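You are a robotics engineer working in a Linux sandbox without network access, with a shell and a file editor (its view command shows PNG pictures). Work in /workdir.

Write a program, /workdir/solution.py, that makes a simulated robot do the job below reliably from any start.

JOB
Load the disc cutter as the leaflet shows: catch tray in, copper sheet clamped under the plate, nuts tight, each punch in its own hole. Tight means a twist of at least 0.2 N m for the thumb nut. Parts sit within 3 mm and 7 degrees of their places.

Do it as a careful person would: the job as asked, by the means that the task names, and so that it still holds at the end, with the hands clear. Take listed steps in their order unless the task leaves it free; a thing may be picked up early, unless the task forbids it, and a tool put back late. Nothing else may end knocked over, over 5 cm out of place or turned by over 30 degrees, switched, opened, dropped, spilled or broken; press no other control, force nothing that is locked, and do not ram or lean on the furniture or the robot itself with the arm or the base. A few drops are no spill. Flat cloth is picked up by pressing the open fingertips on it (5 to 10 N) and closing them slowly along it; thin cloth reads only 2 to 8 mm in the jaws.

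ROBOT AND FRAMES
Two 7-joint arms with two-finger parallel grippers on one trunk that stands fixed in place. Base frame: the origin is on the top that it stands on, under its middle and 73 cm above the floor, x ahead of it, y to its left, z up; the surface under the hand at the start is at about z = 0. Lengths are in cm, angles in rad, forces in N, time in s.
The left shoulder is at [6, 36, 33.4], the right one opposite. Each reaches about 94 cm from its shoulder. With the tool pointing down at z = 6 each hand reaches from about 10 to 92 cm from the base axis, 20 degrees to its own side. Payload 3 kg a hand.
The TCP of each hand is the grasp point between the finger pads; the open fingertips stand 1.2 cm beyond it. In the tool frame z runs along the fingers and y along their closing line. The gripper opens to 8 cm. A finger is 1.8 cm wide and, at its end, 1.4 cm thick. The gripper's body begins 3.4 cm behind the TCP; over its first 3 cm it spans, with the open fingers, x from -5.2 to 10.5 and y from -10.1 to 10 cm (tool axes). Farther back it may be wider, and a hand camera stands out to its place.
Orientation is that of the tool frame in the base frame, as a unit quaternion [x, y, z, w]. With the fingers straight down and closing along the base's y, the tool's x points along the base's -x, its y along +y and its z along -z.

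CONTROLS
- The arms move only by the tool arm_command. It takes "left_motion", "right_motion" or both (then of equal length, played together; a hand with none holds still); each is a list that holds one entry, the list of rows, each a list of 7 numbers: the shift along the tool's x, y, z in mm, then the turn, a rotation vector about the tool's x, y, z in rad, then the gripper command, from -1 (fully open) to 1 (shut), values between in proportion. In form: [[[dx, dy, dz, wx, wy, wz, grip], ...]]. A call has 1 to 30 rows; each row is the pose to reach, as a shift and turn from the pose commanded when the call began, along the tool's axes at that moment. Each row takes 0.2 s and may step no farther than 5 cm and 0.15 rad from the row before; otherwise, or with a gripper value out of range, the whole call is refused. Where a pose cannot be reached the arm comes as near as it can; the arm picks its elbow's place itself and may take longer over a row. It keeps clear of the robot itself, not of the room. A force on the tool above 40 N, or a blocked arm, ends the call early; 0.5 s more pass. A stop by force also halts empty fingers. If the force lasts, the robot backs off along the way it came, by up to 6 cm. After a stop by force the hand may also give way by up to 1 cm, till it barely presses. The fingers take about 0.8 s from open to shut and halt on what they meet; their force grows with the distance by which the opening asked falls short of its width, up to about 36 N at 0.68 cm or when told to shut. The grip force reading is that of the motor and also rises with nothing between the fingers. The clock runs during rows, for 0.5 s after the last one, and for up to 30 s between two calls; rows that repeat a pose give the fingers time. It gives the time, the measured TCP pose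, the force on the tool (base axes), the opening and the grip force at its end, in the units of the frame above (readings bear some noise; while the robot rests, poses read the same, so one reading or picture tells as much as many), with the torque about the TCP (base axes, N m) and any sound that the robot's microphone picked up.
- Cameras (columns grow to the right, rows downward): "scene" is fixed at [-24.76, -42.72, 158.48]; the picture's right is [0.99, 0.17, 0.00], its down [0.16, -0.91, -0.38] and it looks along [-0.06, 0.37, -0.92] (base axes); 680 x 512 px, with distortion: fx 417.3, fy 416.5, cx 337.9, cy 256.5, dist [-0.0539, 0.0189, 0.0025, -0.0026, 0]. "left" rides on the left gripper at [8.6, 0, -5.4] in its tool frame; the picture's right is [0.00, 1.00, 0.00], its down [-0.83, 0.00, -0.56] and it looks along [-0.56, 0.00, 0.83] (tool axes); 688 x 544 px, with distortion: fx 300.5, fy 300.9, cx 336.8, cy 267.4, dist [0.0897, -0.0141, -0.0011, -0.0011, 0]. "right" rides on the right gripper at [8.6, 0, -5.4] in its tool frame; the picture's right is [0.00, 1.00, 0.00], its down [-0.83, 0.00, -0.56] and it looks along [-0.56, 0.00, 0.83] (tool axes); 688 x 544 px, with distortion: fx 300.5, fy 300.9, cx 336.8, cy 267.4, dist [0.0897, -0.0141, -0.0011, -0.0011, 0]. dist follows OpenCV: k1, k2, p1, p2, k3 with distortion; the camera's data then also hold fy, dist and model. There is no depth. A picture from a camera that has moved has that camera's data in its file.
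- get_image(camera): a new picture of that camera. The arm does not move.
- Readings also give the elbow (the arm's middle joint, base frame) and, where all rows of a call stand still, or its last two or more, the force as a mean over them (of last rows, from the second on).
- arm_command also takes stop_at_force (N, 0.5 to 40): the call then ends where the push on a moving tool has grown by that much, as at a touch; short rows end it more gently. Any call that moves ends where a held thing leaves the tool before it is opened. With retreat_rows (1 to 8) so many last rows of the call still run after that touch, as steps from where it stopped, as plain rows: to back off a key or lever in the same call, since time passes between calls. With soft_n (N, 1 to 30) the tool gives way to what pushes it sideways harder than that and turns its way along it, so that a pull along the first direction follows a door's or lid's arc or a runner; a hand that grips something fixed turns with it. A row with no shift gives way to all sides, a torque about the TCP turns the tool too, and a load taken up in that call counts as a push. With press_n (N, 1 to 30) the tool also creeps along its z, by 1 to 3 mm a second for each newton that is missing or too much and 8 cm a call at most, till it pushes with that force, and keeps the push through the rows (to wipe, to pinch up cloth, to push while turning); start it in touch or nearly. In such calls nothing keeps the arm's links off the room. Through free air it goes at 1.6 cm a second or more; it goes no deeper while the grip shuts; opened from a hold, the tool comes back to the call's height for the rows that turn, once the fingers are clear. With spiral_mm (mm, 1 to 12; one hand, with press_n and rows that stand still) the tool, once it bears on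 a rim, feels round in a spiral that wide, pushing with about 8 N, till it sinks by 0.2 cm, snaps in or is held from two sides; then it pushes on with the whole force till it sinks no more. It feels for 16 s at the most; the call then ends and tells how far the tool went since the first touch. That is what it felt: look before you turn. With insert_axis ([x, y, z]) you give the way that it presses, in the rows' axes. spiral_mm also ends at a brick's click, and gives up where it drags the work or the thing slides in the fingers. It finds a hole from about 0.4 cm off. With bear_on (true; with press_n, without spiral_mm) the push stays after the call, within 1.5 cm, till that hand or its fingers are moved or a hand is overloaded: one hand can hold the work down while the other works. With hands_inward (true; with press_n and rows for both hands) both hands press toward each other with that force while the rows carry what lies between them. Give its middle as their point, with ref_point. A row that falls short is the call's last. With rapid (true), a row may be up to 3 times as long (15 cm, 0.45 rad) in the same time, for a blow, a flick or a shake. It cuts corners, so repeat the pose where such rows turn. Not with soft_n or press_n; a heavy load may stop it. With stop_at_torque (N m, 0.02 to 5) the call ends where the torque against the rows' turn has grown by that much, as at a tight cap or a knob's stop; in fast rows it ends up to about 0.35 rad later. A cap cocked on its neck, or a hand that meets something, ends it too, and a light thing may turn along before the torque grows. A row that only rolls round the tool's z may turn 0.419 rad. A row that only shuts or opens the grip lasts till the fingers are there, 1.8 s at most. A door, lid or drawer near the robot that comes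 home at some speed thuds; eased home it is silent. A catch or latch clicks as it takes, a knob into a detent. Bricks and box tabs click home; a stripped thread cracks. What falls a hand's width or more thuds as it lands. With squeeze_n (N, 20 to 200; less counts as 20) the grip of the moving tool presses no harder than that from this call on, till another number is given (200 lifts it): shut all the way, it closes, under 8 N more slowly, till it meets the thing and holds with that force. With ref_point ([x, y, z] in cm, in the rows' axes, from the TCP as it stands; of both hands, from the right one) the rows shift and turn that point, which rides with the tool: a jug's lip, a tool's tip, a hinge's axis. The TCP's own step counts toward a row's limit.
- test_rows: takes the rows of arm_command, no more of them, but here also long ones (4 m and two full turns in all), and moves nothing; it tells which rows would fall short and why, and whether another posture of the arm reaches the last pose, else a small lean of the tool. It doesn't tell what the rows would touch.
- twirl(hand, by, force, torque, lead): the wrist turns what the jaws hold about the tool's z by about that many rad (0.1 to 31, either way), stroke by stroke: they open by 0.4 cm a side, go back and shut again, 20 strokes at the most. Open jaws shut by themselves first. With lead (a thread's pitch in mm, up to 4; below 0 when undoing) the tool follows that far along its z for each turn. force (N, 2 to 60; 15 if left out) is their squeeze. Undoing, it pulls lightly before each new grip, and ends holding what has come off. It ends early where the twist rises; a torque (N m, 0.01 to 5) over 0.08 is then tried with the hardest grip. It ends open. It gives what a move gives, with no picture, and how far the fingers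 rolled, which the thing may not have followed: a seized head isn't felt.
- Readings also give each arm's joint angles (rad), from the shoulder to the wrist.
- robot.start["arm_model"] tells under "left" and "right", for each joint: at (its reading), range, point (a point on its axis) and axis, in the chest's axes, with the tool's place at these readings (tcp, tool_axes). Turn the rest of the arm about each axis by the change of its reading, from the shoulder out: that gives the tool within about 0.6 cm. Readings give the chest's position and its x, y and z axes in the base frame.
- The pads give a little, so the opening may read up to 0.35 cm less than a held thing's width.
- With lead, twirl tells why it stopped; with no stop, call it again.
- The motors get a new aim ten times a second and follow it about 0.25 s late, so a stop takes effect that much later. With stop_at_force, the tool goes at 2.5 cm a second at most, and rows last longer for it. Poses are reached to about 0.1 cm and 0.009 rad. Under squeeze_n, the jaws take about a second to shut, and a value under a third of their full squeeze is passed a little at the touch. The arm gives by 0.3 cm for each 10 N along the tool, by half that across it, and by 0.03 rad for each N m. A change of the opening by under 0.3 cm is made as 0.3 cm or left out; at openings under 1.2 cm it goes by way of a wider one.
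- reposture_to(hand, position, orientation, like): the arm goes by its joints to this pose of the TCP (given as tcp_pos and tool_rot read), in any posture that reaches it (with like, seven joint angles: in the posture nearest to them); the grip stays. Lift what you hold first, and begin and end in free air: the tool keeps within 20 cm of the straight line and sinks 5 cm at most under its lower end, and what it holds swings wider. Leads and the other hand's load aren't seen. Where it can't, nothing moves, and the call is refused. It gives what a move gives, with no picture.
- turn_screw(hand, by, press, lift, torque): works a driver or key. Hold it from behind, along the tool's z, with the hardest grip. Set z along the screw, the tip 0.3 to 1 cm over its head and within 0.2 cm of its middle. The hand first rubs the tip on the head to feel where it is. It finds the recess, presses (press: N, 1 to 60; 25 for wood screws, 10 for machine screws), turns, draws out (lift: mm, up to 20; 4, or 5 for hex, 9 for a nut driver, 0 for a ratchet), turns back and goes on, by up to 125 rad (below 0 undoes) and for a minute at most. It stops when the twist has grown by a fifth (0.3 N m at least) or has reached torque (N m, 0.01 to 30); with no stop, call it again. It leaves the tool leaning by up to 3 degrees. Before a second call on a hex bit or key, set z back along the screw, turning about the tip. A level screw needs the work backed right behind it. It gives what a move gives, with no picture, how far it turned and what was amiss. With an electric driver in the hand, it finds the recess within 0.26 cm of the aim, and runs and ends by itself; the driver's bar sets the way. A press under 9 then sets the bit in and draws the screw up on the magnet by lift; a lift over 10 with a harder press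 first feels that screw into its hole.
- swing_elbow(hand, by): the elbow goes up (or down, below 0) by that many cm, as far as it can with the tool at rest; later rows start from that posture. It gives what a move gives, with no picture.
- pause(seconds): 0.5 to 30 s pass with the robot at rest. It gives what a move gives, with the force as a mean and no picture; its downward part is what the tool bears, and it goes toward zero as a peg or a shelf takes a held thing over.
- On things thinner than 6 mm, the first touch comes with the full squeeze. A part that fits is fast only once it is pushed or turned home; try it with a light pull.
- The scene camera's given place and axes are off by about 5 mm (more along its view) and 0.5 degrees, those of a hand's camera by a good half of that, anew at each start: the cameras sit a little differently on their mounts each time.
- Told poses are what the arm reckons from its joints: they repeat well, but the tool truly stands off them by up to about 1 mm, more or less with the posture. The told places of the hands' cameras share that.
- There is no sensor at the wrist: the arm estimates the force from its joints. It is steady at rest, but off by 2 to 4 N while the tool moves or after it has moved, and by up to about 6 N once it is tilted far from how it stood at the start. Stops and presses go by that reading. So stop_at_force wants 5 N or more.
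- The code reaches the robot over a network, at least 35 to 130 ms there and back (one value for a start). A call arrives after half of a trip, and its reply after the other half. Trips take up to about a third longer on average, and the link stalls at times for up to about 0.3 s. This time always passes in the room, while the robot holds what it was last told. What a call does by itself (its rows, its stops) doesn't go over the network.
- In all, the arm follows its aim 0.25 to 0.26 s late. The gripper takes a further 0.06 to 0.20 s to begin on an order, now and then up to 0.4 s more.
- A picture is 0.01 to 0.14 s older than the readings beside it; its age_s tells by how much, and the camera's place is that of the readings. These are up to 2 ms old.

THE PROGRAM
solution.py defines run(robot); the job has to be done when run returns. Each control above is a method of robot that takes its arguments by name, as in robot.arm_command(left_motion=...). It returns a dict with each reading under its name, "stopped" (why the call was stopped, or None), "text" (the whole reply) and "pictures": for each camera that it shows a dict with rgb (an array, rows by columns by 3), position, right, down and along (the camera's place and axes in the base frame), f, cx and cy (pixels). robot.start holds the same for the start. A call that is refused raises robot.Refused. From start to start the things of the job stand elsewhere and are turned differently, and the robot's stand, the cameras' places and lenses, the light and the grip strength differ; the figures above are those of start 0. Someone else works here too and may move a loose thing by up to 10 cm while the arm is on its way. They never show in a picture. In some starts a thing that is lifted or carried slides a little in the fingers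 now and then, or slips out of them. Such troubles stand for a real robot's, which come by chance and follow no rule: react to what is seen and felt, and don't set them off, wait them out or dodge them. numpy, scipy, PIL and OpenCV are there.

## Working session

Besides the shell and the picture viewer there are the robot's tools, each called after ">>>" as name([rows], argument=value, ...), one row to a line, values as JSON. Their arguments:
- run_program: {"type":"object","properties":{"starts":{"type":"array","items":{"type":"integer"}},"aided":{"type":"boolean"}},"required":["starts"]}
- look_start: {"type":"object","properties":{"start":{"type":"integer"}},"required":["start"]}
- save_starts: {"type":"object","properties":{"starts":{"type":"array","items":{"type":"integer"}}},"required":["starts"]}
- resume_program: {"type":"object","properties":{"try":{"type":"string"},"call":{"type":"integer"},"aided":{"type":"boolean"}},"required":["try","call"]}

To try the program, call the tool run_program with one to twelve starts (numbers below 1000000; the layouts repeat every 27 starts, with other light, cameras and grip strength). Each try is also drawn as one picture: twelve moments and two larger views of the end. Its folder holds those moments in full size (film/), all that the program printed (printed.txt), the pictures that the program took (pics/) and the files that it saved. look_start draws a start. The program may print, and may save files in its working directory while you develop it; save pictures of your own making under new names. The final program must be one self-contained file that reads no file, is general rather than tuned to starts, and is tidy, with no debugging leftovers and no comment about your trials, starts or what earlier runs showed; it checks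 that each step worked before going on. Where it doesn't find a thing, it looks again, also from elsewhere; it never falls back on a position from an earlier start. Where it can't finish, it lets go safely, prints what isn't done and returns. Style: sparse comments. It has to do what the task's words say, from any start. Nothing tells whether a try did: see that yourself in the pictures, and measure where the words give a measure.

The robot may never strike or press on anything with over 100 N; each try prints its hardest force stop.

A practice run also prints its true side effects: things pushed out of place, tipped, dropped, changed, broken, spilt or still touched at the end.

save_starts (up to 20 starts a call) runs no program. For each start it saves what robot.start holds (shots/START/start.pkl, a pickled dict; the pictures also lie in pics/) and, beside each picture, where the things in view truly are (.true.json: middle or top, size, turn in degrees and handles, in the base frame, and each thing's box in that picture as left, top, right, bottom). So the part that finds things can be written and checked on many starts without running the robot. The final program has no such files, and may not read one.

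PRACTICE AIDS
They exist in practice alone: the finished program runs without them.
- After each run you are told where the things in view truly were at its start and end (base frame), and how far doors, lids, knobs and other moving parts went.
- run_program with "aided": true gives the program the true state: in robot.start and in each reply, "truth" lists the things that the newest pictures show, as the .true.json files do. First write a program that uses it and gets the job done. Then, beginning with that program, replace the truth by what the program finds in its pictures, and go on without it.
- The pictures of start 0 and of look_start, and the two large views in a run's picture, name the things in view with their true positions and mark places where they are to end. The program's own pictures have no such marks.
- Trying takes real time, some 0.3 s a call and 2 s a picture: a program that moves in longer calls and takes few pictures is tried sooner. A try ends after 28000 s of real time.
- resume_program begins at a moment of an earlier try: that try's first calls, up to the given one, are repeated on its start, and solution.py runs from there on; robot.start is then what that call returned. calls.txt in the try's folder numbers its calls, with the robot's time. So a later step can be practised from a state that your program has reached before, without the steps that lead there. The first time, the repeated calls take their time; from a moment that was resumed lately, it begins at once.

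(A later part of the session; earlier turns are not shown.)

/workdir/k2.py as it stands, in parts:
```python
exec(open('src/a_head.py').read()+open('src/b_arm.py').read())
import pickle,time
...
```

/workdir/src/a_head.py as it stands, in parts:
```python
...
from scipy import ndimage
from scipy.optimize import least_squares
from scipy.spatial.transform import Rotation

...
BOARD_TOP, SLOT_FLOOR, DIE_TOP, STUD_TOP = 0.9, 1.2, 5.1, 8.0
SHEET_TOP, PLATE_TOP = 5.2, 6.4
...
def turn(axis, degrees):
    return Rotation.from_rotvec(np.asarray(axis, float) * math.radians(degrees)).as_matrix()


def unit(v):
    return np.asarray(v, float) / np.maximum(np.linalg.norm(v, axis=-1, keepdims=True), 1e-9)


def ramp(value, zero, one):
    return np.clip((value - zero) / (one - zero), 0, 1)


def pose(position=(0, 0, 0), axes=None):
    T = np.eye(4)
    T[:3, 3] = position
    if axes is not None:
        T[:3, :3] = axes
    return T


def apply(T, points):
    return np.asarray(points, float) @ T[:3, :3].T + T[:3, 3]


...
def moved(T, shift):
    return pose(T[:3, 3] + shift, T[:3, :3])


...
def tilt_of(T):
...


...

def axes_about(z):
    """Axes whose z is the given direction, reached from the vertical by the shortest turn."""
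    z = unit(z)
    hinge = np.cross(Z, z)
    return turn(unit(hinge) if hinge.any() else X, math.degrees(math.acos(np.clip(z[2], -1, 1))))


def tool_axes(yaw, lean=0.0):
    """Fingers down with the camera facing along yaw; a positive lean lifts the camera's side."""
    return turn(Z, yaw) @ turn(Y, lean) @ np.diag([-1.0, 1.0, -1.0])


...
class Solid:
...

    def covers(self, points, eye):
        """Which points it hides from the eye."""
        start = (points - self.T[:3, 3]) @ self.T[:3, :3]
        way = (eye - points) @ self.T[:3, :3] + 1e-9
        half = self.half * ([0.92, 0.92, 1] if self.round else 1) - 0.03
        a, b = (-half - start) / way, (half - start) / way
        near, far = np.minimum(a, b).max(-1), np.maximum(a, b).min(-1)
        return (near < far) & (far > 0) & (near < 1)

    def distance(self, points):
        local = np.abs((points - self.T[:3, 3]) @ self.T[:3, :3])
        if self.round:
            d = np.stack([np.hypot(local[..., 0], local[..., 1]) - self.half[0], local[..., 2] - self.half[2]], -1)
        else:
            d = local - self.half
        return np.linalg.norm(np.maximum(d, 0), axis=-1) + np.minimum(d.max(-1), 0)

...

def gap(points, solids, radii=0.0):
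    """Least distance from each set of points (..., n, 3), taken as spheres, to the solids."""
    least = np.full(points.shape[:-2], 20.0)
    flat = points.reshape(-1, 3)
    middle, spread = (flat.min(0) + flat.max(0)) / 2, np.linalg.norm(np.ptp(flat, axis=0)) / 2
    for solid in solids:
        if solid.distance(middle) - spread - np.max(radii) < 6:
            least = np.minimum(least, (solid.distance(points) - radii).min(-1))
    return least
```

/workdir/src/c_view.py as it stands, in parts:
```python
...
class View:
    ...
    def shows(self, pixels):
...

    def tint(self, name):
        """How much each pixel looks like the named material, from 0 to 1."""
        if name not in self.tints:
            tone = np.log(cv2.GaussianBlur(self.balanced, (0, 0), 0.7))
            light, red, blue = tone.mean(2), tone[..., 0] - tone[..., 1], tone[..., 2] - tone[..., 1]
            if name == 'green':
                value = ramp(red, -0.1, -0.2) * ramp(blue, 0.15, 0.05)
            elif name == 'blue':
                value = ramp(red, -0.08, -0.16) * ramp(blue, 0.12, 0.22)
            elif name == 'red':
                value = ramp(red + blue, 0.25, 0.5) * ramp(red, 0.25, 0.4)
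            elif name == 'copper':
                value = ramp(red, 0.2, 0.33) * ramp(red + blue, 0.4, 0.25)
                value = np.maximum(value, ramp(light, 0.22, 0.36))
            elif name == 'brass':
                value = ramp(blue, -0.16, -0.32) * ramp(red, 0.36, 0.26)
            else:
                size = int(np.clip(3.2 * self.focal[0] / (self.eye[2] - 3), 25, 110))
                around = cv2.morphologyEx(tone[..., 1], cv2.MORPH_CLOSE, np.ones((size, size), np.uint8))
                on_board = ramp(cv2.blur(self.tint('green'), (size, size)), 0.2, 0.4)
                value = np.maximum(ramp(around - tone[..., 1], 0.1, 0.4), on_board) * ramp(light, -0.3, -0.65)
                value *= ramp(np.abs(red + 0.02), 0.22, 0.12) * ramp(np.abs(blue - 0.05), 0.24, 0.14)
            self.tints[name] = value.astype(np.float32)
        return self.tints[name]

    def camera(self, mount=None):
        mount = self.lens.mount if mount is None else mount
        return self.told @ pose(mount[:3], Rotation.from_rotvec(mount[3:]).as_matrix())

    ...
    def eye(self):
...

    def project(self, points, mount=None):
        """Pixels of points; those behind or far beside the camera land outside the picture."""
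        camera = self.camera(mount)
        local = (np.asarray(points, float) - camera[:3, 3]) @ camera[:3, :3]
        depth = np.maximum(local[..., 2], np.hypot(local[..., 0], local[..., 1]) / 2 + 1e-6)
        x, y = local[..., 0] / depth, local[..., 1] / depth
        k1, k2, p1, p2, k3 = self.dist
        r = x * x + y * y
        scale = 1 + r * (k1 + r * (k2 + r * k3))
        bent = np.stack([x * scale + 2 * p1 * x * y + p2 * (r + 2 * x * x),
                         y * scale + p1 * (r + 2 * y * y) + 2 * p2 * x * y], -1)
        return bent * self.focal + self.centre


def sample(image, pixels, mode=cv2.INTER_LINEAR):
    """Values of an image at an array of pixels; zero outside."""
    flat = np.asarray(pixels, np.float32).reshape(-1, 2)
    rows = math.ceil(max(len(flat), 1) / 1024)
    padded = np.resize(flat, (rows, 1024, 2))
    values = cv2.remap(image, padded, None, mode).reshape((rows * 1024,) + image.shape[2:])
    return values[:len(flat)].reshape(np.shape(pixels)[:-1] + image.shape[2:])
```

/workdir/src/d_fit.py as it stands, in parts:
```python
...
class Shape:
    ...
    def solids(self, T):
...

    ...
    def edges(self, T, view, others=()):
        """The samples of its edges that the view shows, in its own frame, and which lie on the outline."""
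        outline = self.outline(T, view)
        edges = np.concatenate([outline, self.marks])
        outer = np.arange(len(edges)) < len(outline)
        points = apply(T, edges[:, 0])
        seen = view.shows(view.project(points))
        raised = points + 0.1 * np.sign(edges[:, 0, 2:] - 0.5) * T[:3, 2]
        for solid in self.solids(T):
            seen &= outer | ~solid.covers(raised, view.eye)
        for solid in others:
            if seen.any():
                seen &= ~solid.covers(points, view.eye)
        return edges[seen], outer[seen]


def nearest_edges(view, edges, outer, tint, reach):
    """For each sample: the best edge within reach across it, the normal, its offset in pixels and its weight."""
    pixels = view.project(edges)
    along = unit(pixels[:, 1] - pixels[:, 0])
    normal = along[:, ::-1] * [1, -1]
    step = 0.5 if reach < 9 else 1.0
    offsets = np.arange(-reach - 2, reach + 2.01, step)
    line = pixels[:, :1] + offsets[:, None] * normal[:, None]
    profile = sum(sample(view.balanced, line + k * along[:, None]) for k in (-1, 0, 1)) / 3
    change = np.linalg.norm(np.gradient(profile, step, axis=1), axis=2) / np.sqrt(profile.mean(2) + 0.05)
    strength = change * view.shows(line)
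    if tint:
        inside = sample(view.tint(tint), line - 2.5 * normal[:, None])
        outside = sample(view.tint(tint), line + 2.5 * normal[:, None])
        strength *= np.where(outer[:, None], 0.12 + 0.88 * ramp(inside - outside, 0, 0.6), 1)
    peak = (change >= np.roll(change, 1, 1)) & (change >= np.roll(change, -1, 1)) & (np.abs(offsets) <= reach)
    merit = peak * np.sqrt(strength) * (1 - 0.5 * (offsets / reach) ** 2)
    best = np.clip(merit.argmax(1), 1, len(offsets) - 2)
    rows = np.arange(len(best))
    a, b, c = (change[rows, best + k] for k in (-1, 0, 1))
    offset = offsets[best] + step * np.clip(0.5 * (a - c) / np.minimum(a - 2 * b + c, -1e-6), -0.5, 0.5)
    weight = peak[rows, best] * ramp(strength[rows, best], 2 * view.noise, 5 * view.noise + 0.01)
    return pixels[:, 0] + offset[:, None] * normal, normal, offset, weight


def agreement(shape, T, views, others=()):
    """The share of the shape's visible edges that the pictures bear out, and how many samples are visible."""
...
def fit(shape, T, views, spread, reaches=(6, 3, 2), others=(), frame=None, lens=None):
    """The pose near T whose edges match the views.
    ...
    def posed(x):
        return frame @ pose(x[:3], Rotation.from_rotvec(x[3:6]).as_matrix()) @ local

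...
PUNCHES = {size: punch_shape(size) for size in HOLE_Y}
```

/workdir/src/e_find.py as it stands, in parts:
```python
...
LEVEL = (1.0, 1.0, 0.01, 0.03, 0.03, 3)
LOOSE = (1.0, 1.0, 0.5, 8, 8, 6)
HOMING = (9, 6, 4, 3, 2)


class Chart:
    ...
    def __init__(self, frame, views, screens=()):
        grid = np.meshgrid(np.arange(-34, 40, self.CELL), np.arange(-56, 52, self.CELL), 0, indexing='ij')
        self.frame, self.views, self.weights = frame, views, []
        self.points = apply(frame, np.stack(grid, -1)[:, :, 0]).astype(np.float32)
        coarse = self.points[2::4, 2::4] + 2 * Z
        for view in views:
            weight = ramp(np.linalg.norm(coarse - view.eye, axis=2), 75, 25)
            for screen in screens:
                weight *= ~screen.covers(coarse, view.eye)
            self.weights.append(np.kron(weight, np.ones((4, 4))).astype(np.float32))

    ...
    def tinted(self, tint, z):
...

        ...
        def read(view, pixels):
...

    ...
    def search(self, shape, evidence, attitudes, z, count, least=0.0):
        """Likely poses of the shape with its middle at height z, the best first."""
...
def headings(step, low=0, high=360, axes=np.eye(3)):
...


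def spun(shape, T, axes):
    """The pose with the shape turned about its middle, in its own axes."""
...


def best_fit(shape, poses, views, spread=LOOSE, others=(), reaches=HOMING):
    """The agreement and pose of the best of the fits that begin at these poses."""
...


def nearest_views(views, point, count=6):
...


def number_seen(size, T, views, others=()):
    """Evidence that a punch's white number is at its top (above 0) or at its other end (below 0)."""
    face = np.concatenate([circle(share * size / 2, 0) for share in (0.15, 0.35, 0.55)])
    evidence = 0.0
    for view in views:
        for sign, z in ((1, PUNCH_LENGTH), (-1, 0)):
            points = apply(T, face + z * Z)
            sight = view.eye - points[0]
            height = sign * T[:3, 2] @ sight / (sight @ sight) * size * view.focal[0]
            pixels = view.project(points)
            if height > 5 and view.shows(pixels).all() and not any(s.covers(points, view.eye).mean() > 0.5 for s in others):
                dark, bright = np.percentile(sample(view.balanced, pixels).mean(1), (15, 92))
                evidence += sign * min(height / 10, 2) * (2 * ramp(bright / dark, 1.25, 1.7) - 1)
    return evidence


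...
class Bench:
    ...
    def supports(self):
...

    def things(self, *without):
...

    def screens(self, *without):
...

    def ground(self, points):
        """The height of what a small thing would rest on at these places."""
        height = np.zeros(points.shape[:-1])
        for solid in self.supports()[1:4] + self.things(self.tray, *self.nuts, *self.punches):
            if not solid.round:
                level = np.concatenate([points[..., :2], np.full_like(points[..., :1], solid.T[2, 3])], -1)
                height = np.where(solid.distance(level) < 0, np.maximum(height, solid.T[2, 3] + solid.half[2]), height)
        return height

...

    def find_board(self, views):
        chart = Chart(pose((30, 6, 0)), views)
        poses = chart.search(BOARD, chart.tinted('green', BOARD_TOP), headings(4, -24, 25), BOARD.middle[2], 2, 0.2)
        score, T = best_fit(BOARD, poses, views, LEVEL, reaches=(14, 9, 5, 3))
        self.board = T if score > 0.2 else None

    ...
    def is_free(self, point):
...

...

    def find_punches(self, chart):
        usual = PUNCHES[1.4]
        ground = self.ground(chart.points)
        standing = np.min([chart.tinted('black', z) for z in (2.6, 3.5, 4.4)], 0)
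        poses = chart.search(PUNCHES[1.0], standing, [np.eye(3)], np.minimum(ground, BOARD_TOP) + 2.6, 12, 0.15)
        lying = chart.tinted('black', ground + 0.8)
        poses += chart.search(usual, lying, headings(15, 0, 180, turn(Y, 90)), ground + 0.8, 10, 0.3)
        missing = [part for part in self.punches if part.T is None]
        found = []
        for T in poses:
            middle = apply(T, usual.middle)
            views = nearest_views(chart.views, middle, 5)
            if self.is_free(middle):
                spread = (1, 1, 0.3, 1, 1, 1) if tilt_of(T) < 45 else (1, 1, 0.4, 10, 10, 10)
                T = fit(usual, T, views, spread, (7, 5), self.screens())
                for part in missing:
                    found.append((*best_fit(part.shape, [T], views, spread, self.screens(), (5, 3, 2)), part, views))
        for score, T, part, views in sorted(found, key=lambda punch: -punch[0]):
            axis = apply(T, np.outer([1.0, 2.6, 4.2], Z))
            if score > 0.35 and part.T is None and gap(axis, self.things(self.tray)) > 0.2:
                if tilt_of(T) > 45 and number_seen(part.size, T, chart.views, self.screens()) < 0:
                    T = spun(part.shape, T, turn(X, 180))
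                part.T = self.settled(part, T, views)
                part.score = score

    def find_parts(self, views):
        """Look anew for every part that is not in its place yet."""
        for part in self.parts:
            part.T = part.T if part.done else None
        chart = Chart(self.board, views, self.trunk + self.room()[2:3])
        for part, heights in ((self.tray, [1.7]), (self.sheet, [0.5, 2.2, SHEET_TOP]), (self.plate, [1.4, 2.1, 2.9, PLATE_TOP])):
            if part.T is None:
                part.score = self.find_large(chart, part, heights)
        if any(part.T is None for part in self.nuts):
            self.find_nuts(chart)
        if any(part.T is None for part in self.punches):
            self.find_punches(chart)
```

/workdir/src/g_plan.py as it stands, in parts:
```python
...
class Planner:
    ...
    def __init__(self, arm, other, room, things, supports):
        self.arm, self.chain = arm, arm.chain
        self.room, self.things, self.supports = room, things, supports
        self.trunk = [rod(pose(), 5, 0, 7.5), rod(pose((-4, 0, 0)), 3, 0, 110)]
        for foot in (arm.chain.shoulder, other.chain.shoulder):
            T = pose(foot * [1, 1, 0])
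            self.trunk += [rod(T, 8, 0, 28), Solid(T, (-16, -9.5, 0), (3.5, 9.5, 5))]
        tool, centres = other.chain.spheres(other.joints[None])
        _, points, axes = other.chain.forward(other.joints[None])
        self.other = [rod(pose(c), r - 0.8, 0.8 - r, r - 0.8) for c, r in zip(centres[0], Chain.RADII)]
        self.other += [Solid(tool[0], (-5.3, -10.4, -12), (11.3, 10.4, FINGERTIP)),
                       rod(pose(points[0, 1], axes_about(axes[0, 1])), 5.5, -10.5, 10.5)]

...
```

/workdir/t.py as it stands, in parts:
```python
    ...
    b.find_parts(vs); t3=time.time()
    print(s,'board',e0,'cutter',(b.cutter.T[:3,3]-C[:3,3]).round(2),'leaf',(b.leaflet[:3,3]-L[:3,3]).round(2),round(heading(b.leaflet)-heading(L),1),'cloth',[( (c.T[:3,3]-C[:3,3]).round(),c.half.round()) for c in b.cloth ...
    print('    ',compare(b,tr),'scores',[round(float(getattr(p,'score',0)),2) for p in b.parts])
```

```bash
cd /workdir && python3 - <<'E'
import re
s=open('src/a_head.py').read()
a=s.index('    def covers(self'); b=s.index('    def distance(self')
s=s[:a]+s[b:]
s=s.replace('''def gap(points, solids''','''def hidden(points, eye, solids):
    """Which of the points (n, 3) the solids hide from the eye."""
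    if not len(solids):
        return np.zeros(len(points), bool)
    frames = np.array([solid.T for solid in solids])
    half = np.array([solid.half * ([0.92, 0.92, 1] if solid.round else 1) for solid in solids])[:, None] - 0.03
    start = (points - frames[:, None, :3, 3]) @ frames[:, :3, :3]
    way = (eye - points) @ frames[:, :3, :3] + 1e-9
    enter, leave = (-np.sign(way) * half - start) / way, (np.sign(way) * half - start) / way
    near = np.maximum(np.maximum(enter[..., 0], enter[..., 1]), enter[..., 2])
    far = np.minimum(np.minimum(leave[..., 0], leave[..., 1]), leave[..., 2])
    return ((near < far) & (far > 0) & (near < 1)).any(0)


def gap(points, solids''')
open('src/a_head.py','w').write(s)

s=open('src/c_view.py').read()
a=s.index("            tone = np.log(cv2"); b=s.index("            if name == 'green'")
s=s[:a]+"""            tone = np.log(cv2.GaussianBlur(self.balanced, (0, 0), 0.7))
            light, red, blue = tone.sum(2) / 3, tone[..., 0] - tone[..., 1], tone[..., 2] - tone[..., 1]
"""+s[b:]
a=s.index("                on_board = "); b=s.index("            self.tints[name] = ")
s=s[:a]+"""                on_board = ramp(cv2.blur(self.tint('green'), (size, size)), 0.2, 0.4)
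                on_board *= ramp(np.abs(red + 0.02), 0.22, 0.12) * ramp(np.abs(blue - 0.05), 0.24, 0.14)
                elsewhere = ramp(around - tone[..., 1], 0.3, 0.7) * ramp(np.abs(red - 0.08), 0.32, 0.22) * ramp(blue, 0.3, 0.2)
                value = np.maximum(on_board, elsewhere) * ramp(light, -0.3, -0.65)
"""+s[b:]
s=s.replace("""        local = (np.asarray(points, float) - camera[:3, 3]) @ camera[:3, :3]
        depth = np.maximum(local[..., 2], np.hypot(local[..., 0], local[..., 1]) / 2 + 1e-6)
        x, y = local[..., 0] / depth, local[..., 1] / depth
""","""        x, y, z = np.tensordot(camera[:3, :3].T, points - camera[:3, 3], (1, -1))
        depth = np.maximum(z, np.sqrt(x * x + y * y) / 2 + 1e-6)
        x, y = x / depth, y / depth
""")
s=s.replace("""        bent = np.stack([x * scale + 2 * p1 * x * y + p2 * (r + 2 * x * x),
                         y * scale + p1 * (r + 2 * y * y) + 2 * p2 * x * y], -1)
        return bent * self.focal + self.centre""","""        return np.stack([(x * scale + 2 * p1 * x * y + p2 * (r + 2 * x * x)) * self.focal[0] + self.centre[0],
                         (y * scale + p1 * (r + 2 * y * y) + 2 * p2 * x * y) * self.focal[1] + self.centre[1]], -1)""")
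s=s.replace("return self.told @ pose(mount[:3], Rotation.from_rotvec(mount[3:]).as_matrix())","return self.told @ twisted(mount)")
s=s.replace("""    rows = math.ceil(max(len(flat), 1) / 1024)
    padded = np.resize(flat, (rows, 1024, 2))
    values = cv2.remap(image, padded, None, mode).reshape((rows * 1024,) + image.shape[2:])
""","""    padded = np.zeros((len(flat) // 128 + 1, 128, 2), np.float32)
    padded.reshape(-1, 2)[:len(flat)] = flat
    values = cv2.remap(image, padded, None, mode).reshape((-1,) + image.shape[2:])
""")
open('src/c_view.py','w').write(s)
s=open('src/a_head.py').read()
s=s.replace('''def apply(T, points):''','''def twisted(x):
    """The pose for a shift and a rotation vector."""
    return pose(x[:3], cv2.Rodrigues(np.array(x[3:6], float))[0])


def apply(T, points):''')
s=s.replace("    return Rotation.from_rotvec(np.asarray(axis, float) * math.radians(degrees)).as_matrix()","    return cv2.Rodrigues(np.asarray(axis, float) * math.radians(degrees))[0]")
s=s.replace("from scipy.optimize import least_squares\n","")
open('src/a_head.py','w').write(s)

s=open('src/d_fit.py').read()
a=s.index("        for solid in self.solids(T):\n            seen"); b=s.index("        return edges[seen], outer[seen]")
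s=s[:a]+"""        seen[~outer] &= ~hidden(raised[~outer], view.eye, self.solids(T))
        seen &= ~hidden(points, view.eye, others)
"""+s[b:]
s=s.replace("return frame @ pose(x[:3], Rotation.from_rotvec(x[3:6]).as_matrix()) @ local","return frame @ twisted(x) @ local")
s=s.replace("""    strength = change * view.shows(line)
    if tint:
        inside = sample(view.tint(tint), line - 2.5 * normal[:, None])
        outside = sample(view.tint(tint), line + 2.5 * normal[:, None])
        strength *= np.where(outer[:, None], 0.12 + 0.88 * ramp(inside - outside, 0, 0.6), 1)
""","""    fitting = view.shows(line).astype(float)
    if tint:
        inside = sample(view.tint(tint), line - 2.5 * normal[:, None])
        outside = sample(view.tint(tint), line + 2.5 * normal[:, None])
        fitting *= np.where(outer[:, None], 0.3 + 0.7 * ramp(inside - outside, -0.1, 0.4), 1)
""")
s=s.replace("merit = peak * np.sqrt(strength) * (1","merit = peak * fitting * np.sqrt(change) * (1")
s=s.replace("weight = peak[rows, best] * ramp(strength[rows, best], 2 * view.noise","weight = (peak * fitting)[rows, best] * ramp(b, 2 * view.noise")
open('src/d_fit.py','w').write(s)

s=open('src/e_find.py').read()
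s=s.replace("""            for screen in screens:
                weight *= ~screen.covers(coarse, view.eye)
""","""            weight *= ~hidden(coarse.reshape(-1, 3), view.eye, screens).reshape(weight.shape)
""")
s=s.replace("""            if height > 5 and view.shows(pixels).all() and not any(s.covers(points, view.eye).mean() > 0.5 for s in others):
                dark, bright = np.percentile(sample(view.balanced, pixels).mean(1), (15, 92))
                evidence += sign * min(height / 10, 2) * (2 * ramp(bright / dark, 1.25, 1.7) - 1)""","""            if height > 6 and view.shows(pixels).all() and hidden(points, view.eye, others).mean() < 0.4:
                dark, bright = np.percentile(sample(view.balanced, pixels).mean(1), (15, 92))
                evidence += sign * ramp(height, 6, 16) * (2 * ramp(bright / dark, 1.15, 1.6) - 1)""")
a=s.index("    def ground(self"); b=s.index("    def find_board")
s=s[:a]+'''    def ground(self, points, *without):
        """The height of what a thing would rest on at these places."""
        height = np.zeros(points.shape[:-1])
        for solid in self.supports()[1:] + self.things(self.tray, *self.nuts, *self.punches, *without):
            if not solid.round:
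                level = np.concatenate([points[..., :2], np.full_like(points[..., :1], solid.T[2, 3])], -1)
                height = np.where(solid.distance(level) < 0, np.maximum(height, solid.T[2, 3] + solid.half[2]), height)
        return height

    def settled(self, part, T, views):
        """The pose made exactly level where the part lies or stands flat."""
        shape, others = part.shape, self.screens(part)
        quarter = round(tilt_of(T) / 90)
        flat = T[:3, 2] * [1, 1, 0] if quarter == 1 else (1 - quarter) * Z
        level = pose(apply(T, shape.middle), swing_onto(T[:3, 2], flat) @ T[:3, :3]) @ pose(-shape.middle)
        ground = self.ground(apply(level, shape.points), part)
        rest = ground.max()
        if part.size and quarter != 1:
            rest = SHEET_TOP if rest > DIE_TOP else min(np.median(ground), BOARD_TOP)
        lift = rest - apply(level, np.concatenate(shape.bodies))[:, 2].min()
        level = fit(shape, moved(level, lift * Z), views, LEVEL, (4, 3, 2), others)
        allowance = 0.25 if np.ptp(ground) < 0.05 or part.size and quarter != 1 else 0.04
        return level if agreement(shape, level, views, others)[0] > agreement(shape, T, views, others)[0] - allowance else T

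'''+s[b:]
a=s.index("    def find_punches"); b=s.index("    def find_parts")
s=s[:a]+'''    def find_punches(self, chart):
        usual, others = PUNCHES[1.4], self.screens()
        ground = self.ground(chart.points)
        standing = np.min([chart.tinted('black', z) for z in (2.6, 3.5, 4.4)], 0)
        poses = chart.search(PUNCHES[1.0], standing, [np.eye(3)], np.minimum(ground, BOARD_TOP) + 2.6, 12, 0.12)
        lying = chart.tinted('black', ground + 0.8)
        poses += chart.search(usual, lying, headings(15, 0, 180, turn(Y, 90)), ground + 0.8, 10, 0.25)
        missing = [part for part in self.punches if part.T is None]
        found = []
        for T in poses:
            views = nearest_views(chart.views, apply(T, usual.middle), 5)
            spread = (1, 1, 0.2, 1, 1, 1) if tilt_of(T) < 45 else (1, 1, 0.4, 8, 8, 10)
            if self.is_free(apply(T, usual.middle)):
                T = fit(usual, T, views, spread, (7, 5), others)
                fits = [best_fit(part.shape, [T], views, spread, others, (5, 3)) for part in missing]
                score, T = max(fits, key=lambda found: found[0])
                found.append((score * filling(T, chart.views, others), T, fits, views))
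        kept = []
        for punch in sorted(found, key=lambda punch: -punch[0]):
            taken = [solid for other in kept for solid in usual.solids(other[1])] + self.things(self.tray)
            if punch[0] > 0.22 and len(kept) < len(missing) and gap(apply(punch[1], CORE), taken) > 0.2:
                kept.append(punch)
        self.debug = [round(float(p[0]), 2) for p in kept], sorted([round(float(p[0]), 2) for p in found if not any(p is k for k in kept)])[::-1][:4]
        scores = np.array([[score for score, _ in punch[2]] for punch in kept]).reshape(len(kept), len(missing))
        for i, k in zip(*linear_sum_assignment(-scores)):
            part, T, views = missing[k], kept[i][2][k][1], kept[i][3]
            outward = (apply(T, usual.middle) - self.board[:3, 3]) @ T[:3, 2]
            if tilt_of(T) > 45 and number_seen(part.size, T, chart.views, others) + 0.4 * np.sign(outward) < 0:
                T = spun(part.shape, T, turn(X, 180))
            part.T = self.settled(part, T, views)
            part.score = scores[i, k]

'''+s[b:]
s=s.replace('''def number_seen(''','''def filling(T, views, others):
    """How black the pictures are along a punch's axis; few views count for less."""
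    points, total, count = apply(T, CORE), 0.0, 0.7
    for view in views:
        pixels = view.project(points)
        seen = view.shows(pixels) & ~hidden(points, view.eye, others)
        dark = np.max([sample(view.tint('black'), pixels + shift) for shift in ((3, 0), (-3, 0), (0, 3), (0, -3))], 0)
        total, count = total + (dark * seen).mean(), count + seen.mean()
    return total / count


def number_seen(''')
s=s.replace("HOMING = (9, 6, 4, 3, 2)\n","HOMING = (9, 6, 4, 3, 2)\nCORE = np.outer(np.linspace(0.6, 4.4, 8), Z)\n")
open('src/e_find.py','w').write(s)
s=open('src/a_head.py').read()
a=s.index("def axes_about(z)"); b=s.index("def tool_axes")
s=s[:a]+'''def swing_onto(a, b):
    """The shortest turn that takes direction a to direction b."""
    hinge = np.cross(unit(a), unit(b))
    return turn(unit(hinge) if hinge.any() else X, math.degrees(math.acos(np.clip(unit(a) @ unit(b), -1, 1))))


'''+s[b:]
s=s.replace("from scipy.spatial","from scipy.optimize import linear_sum_assignment\nfrom scipy.spatial")
open('src/a_head.py','w').write(s)
s=open('src/g_plan.py').read(); s=s.replace("axes_about(axes[0, 1])","swing_onto(Z, axes[0, 1])"); open('src/g_plan.py','w').write(s)
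s=open('t.py').read()
s=s.replace("print(s,'board',e0,'cutter'","print(s,np.diff([t0,t1,t2,t3]).round(1),b.debug)\n    0 and print(s,'board',e0,'cutter'"); open('tfind.py','w').write(s)
E
cat > tf.sh <<'E'
export OMP_NUM_THREADS=1 OPENBLAS_NUM_THREADS=1
python3 tfind.py 5 1 0 10 7 26 > o1.txt 2>&1 & python3 tfind.py 21 11 4 25 29 44 > o2.txt 2>&1; wait; cat o1.txt o2.txt
E
bash tf.sh
```

```text
5 [ 0.3  7.2 18.5] ([0.83, 0.67, 0.64, 0.64, 0.61, 0.55], [0.43, 0.39, 0.32, 0.32])
     ['BAD thumb nut e[0.47, 0.17, -0.0] tilt 90/90 dy 0.0 s0.00', '16 mm punch top->[1.0, 0.0] at x17'] scores [0.76, 0.86, 0.77, 0.0, 0.0, 0.72, 0.76, 0.76, 0.69, 0.72, 0.9]
1 [ 0.3  5.4 19.9] ([0.68, 0.67, 0.66, 0.62, 0.57, 0.45], [0.44, 0.34, 0.28, 0.27])
     ['16 mm punch top->[1.0, -0.0] at x-13', 'BAD 22 mm punch e[36.46, -3.69, -0.01] tilt 90/90 dy 0.0 s0.49'] scores [0.65, 0.9, 0.85, 0.0, 0.0, 0.75, 0.77, 0.79, 0.73, 0.7, 0.49]
0 [ 0.3  4.  14.2] ([0.77, 0.72, 0.68, 0.67, 0.56, 0.41], [0.46, 0.43, 0.36, 0.35])
     ['BAD 14 mm punch e[-1.51, 44.31, -2.81] tilt 90/0 dy 0.0 s0.65', 'BAD 19 mm punch e[0.02, -0.03, -0.46] tilt 0/0 dy 0.0 s0.89'] scores [0.7, 0.96, 0.91, 0.0, 0.0, 0.87, 0.8, 0.65, 0.88, 0.89, 0.96]
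10 [ 0.2  5.6 19.4] ([0.72, 0.7, 0.69, 0.61, 0.53, 0.5], [0.48, 0.43, 0.38, 0.28])
     ['BAD thumb nut e[0.1, 0.03, 0.2] tilt 90/49 dy 0.0 s0.00', 'BAD 14 mm punch e[20.97, 45.76, -2.81] tilt 90/0 dy 0.0 s0.64'] scores [0.71, 0.82, 0.8, 0.0, 0.0, 0.6, 0.69, 0.64, 0.81, 0.83, 0.81]
7 [ 0.2  6.6 20.2] ([0.78, 0.69, 0.66, 0.65, 0.64, 0.46], [0.39, 0.32, 0.29, 0.27])
     ['14 mm punch top->[-1.0, 0.0] at x-13'] scores [0.74, 0.93, 0.88, 0.0, 0.0, 0.75, 0.78, 0.72, 0.87, 0.64, 0.73]
26 [ 0.3  5.5 18.7] ([0.78, 0.74, 0.7, 0.66, 0.6, 0.6], [0.44, 0.36, 0.35, 0.33])
     ['BAD 14 mm punch e[0.28, -0.05, 0.12] tilt 102/102 dy 0.0 s0.65'] scores [0.68, 0.92, 0.83, 0.0, 0.0, 0.75, 0.68, 0.65, 0.91, 0.81, 0.93]
21 [ 0.3  6.5 16.1] ([0.78, 0.65, 0.63, 0.63, 0.58, 0.56], [0.35, 0.34, 0.33, 0.31])
     ['19 mm punch top->[1.0, 0.1] at x17', '22 mm punch top->[-1.0, -0.0] at x-14'] scores [0.66, 0.92, 0.83, 0.0, 0.0, 0.71, 0.65, 0.71, 0.85, 0.74, 0.62]
11 [ 0.3  5.7 17.9] ([0.63, 0.6, 0.55, 0.48, 0.45, 0.43], [0.29, 0.29, 0.28, 0.26])
     ['BAD thumb nut e[-0.21, -0.29, -0.05] tilt 0/0 dy 0.0 s0.00'] scores [0.62, 0.57, 0.63, 0.0, 0.0, 0.51, 0.67, 0.56, 0.73, 0.58, 0.62]
4 [ 0.3  7.1 18.1] ([0.71, 0.64, 0.59, 0.58, 0.56, 0.52], [0.42, 0.39, 0.3, 0.26])
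     ['BAD thumb nut e[0.03, 0.12, -0.12] tilt 4/0 dy 0.0 s0.00', '16 mm punch top->[1.0, 0.0] at x17', '22 mm punch top->[-1.0, -0.1] at x17'] scores [0.75, 0.88, 0.84, 0.0, 0.0, 0.66, 0.72, 0.84, 0.67, 0.66, 0.59]
25 [ 0.3  5.6 17.5] ([0.76, 0.73, 0.71, 0.69, 0.61, 0.57], [0.47, 0.31, 0.31, 0.26])
     ['22 mm punch top->[1.0, -0.0] at x-12'] scores [0.68, 0.84, 0.84, 0.0, 0.0, 0.64, 0.78, 0.84, 0.77, 0.91, 0.68]
29 [ 0.3  6.  17.9] ([0.64, 0.6, 0.58, 0.54, 0.48, 0.45], [0.43, 0.36, 0.34, 0.24])
     [] scores [0.77, 0.78, 0.75, 0.0, 0.0, 0.73, 0.65, 0.65, 0.71, 0.71, 0.77]
44 [ 0.3  6.2 17.7] ([0.64, 0.64, 0.61, 0.57, 0.54, 0.5], [0.28, 0.27, 0.27, 0.27])
     ['22 mm punch top->[1.0, -0.0] at x17'] scores [0.71, 0.77, 0.79, 0.0, 0.0, 0.64, 0.72, 0.7, 0.72, 0.63, 0.62]
```

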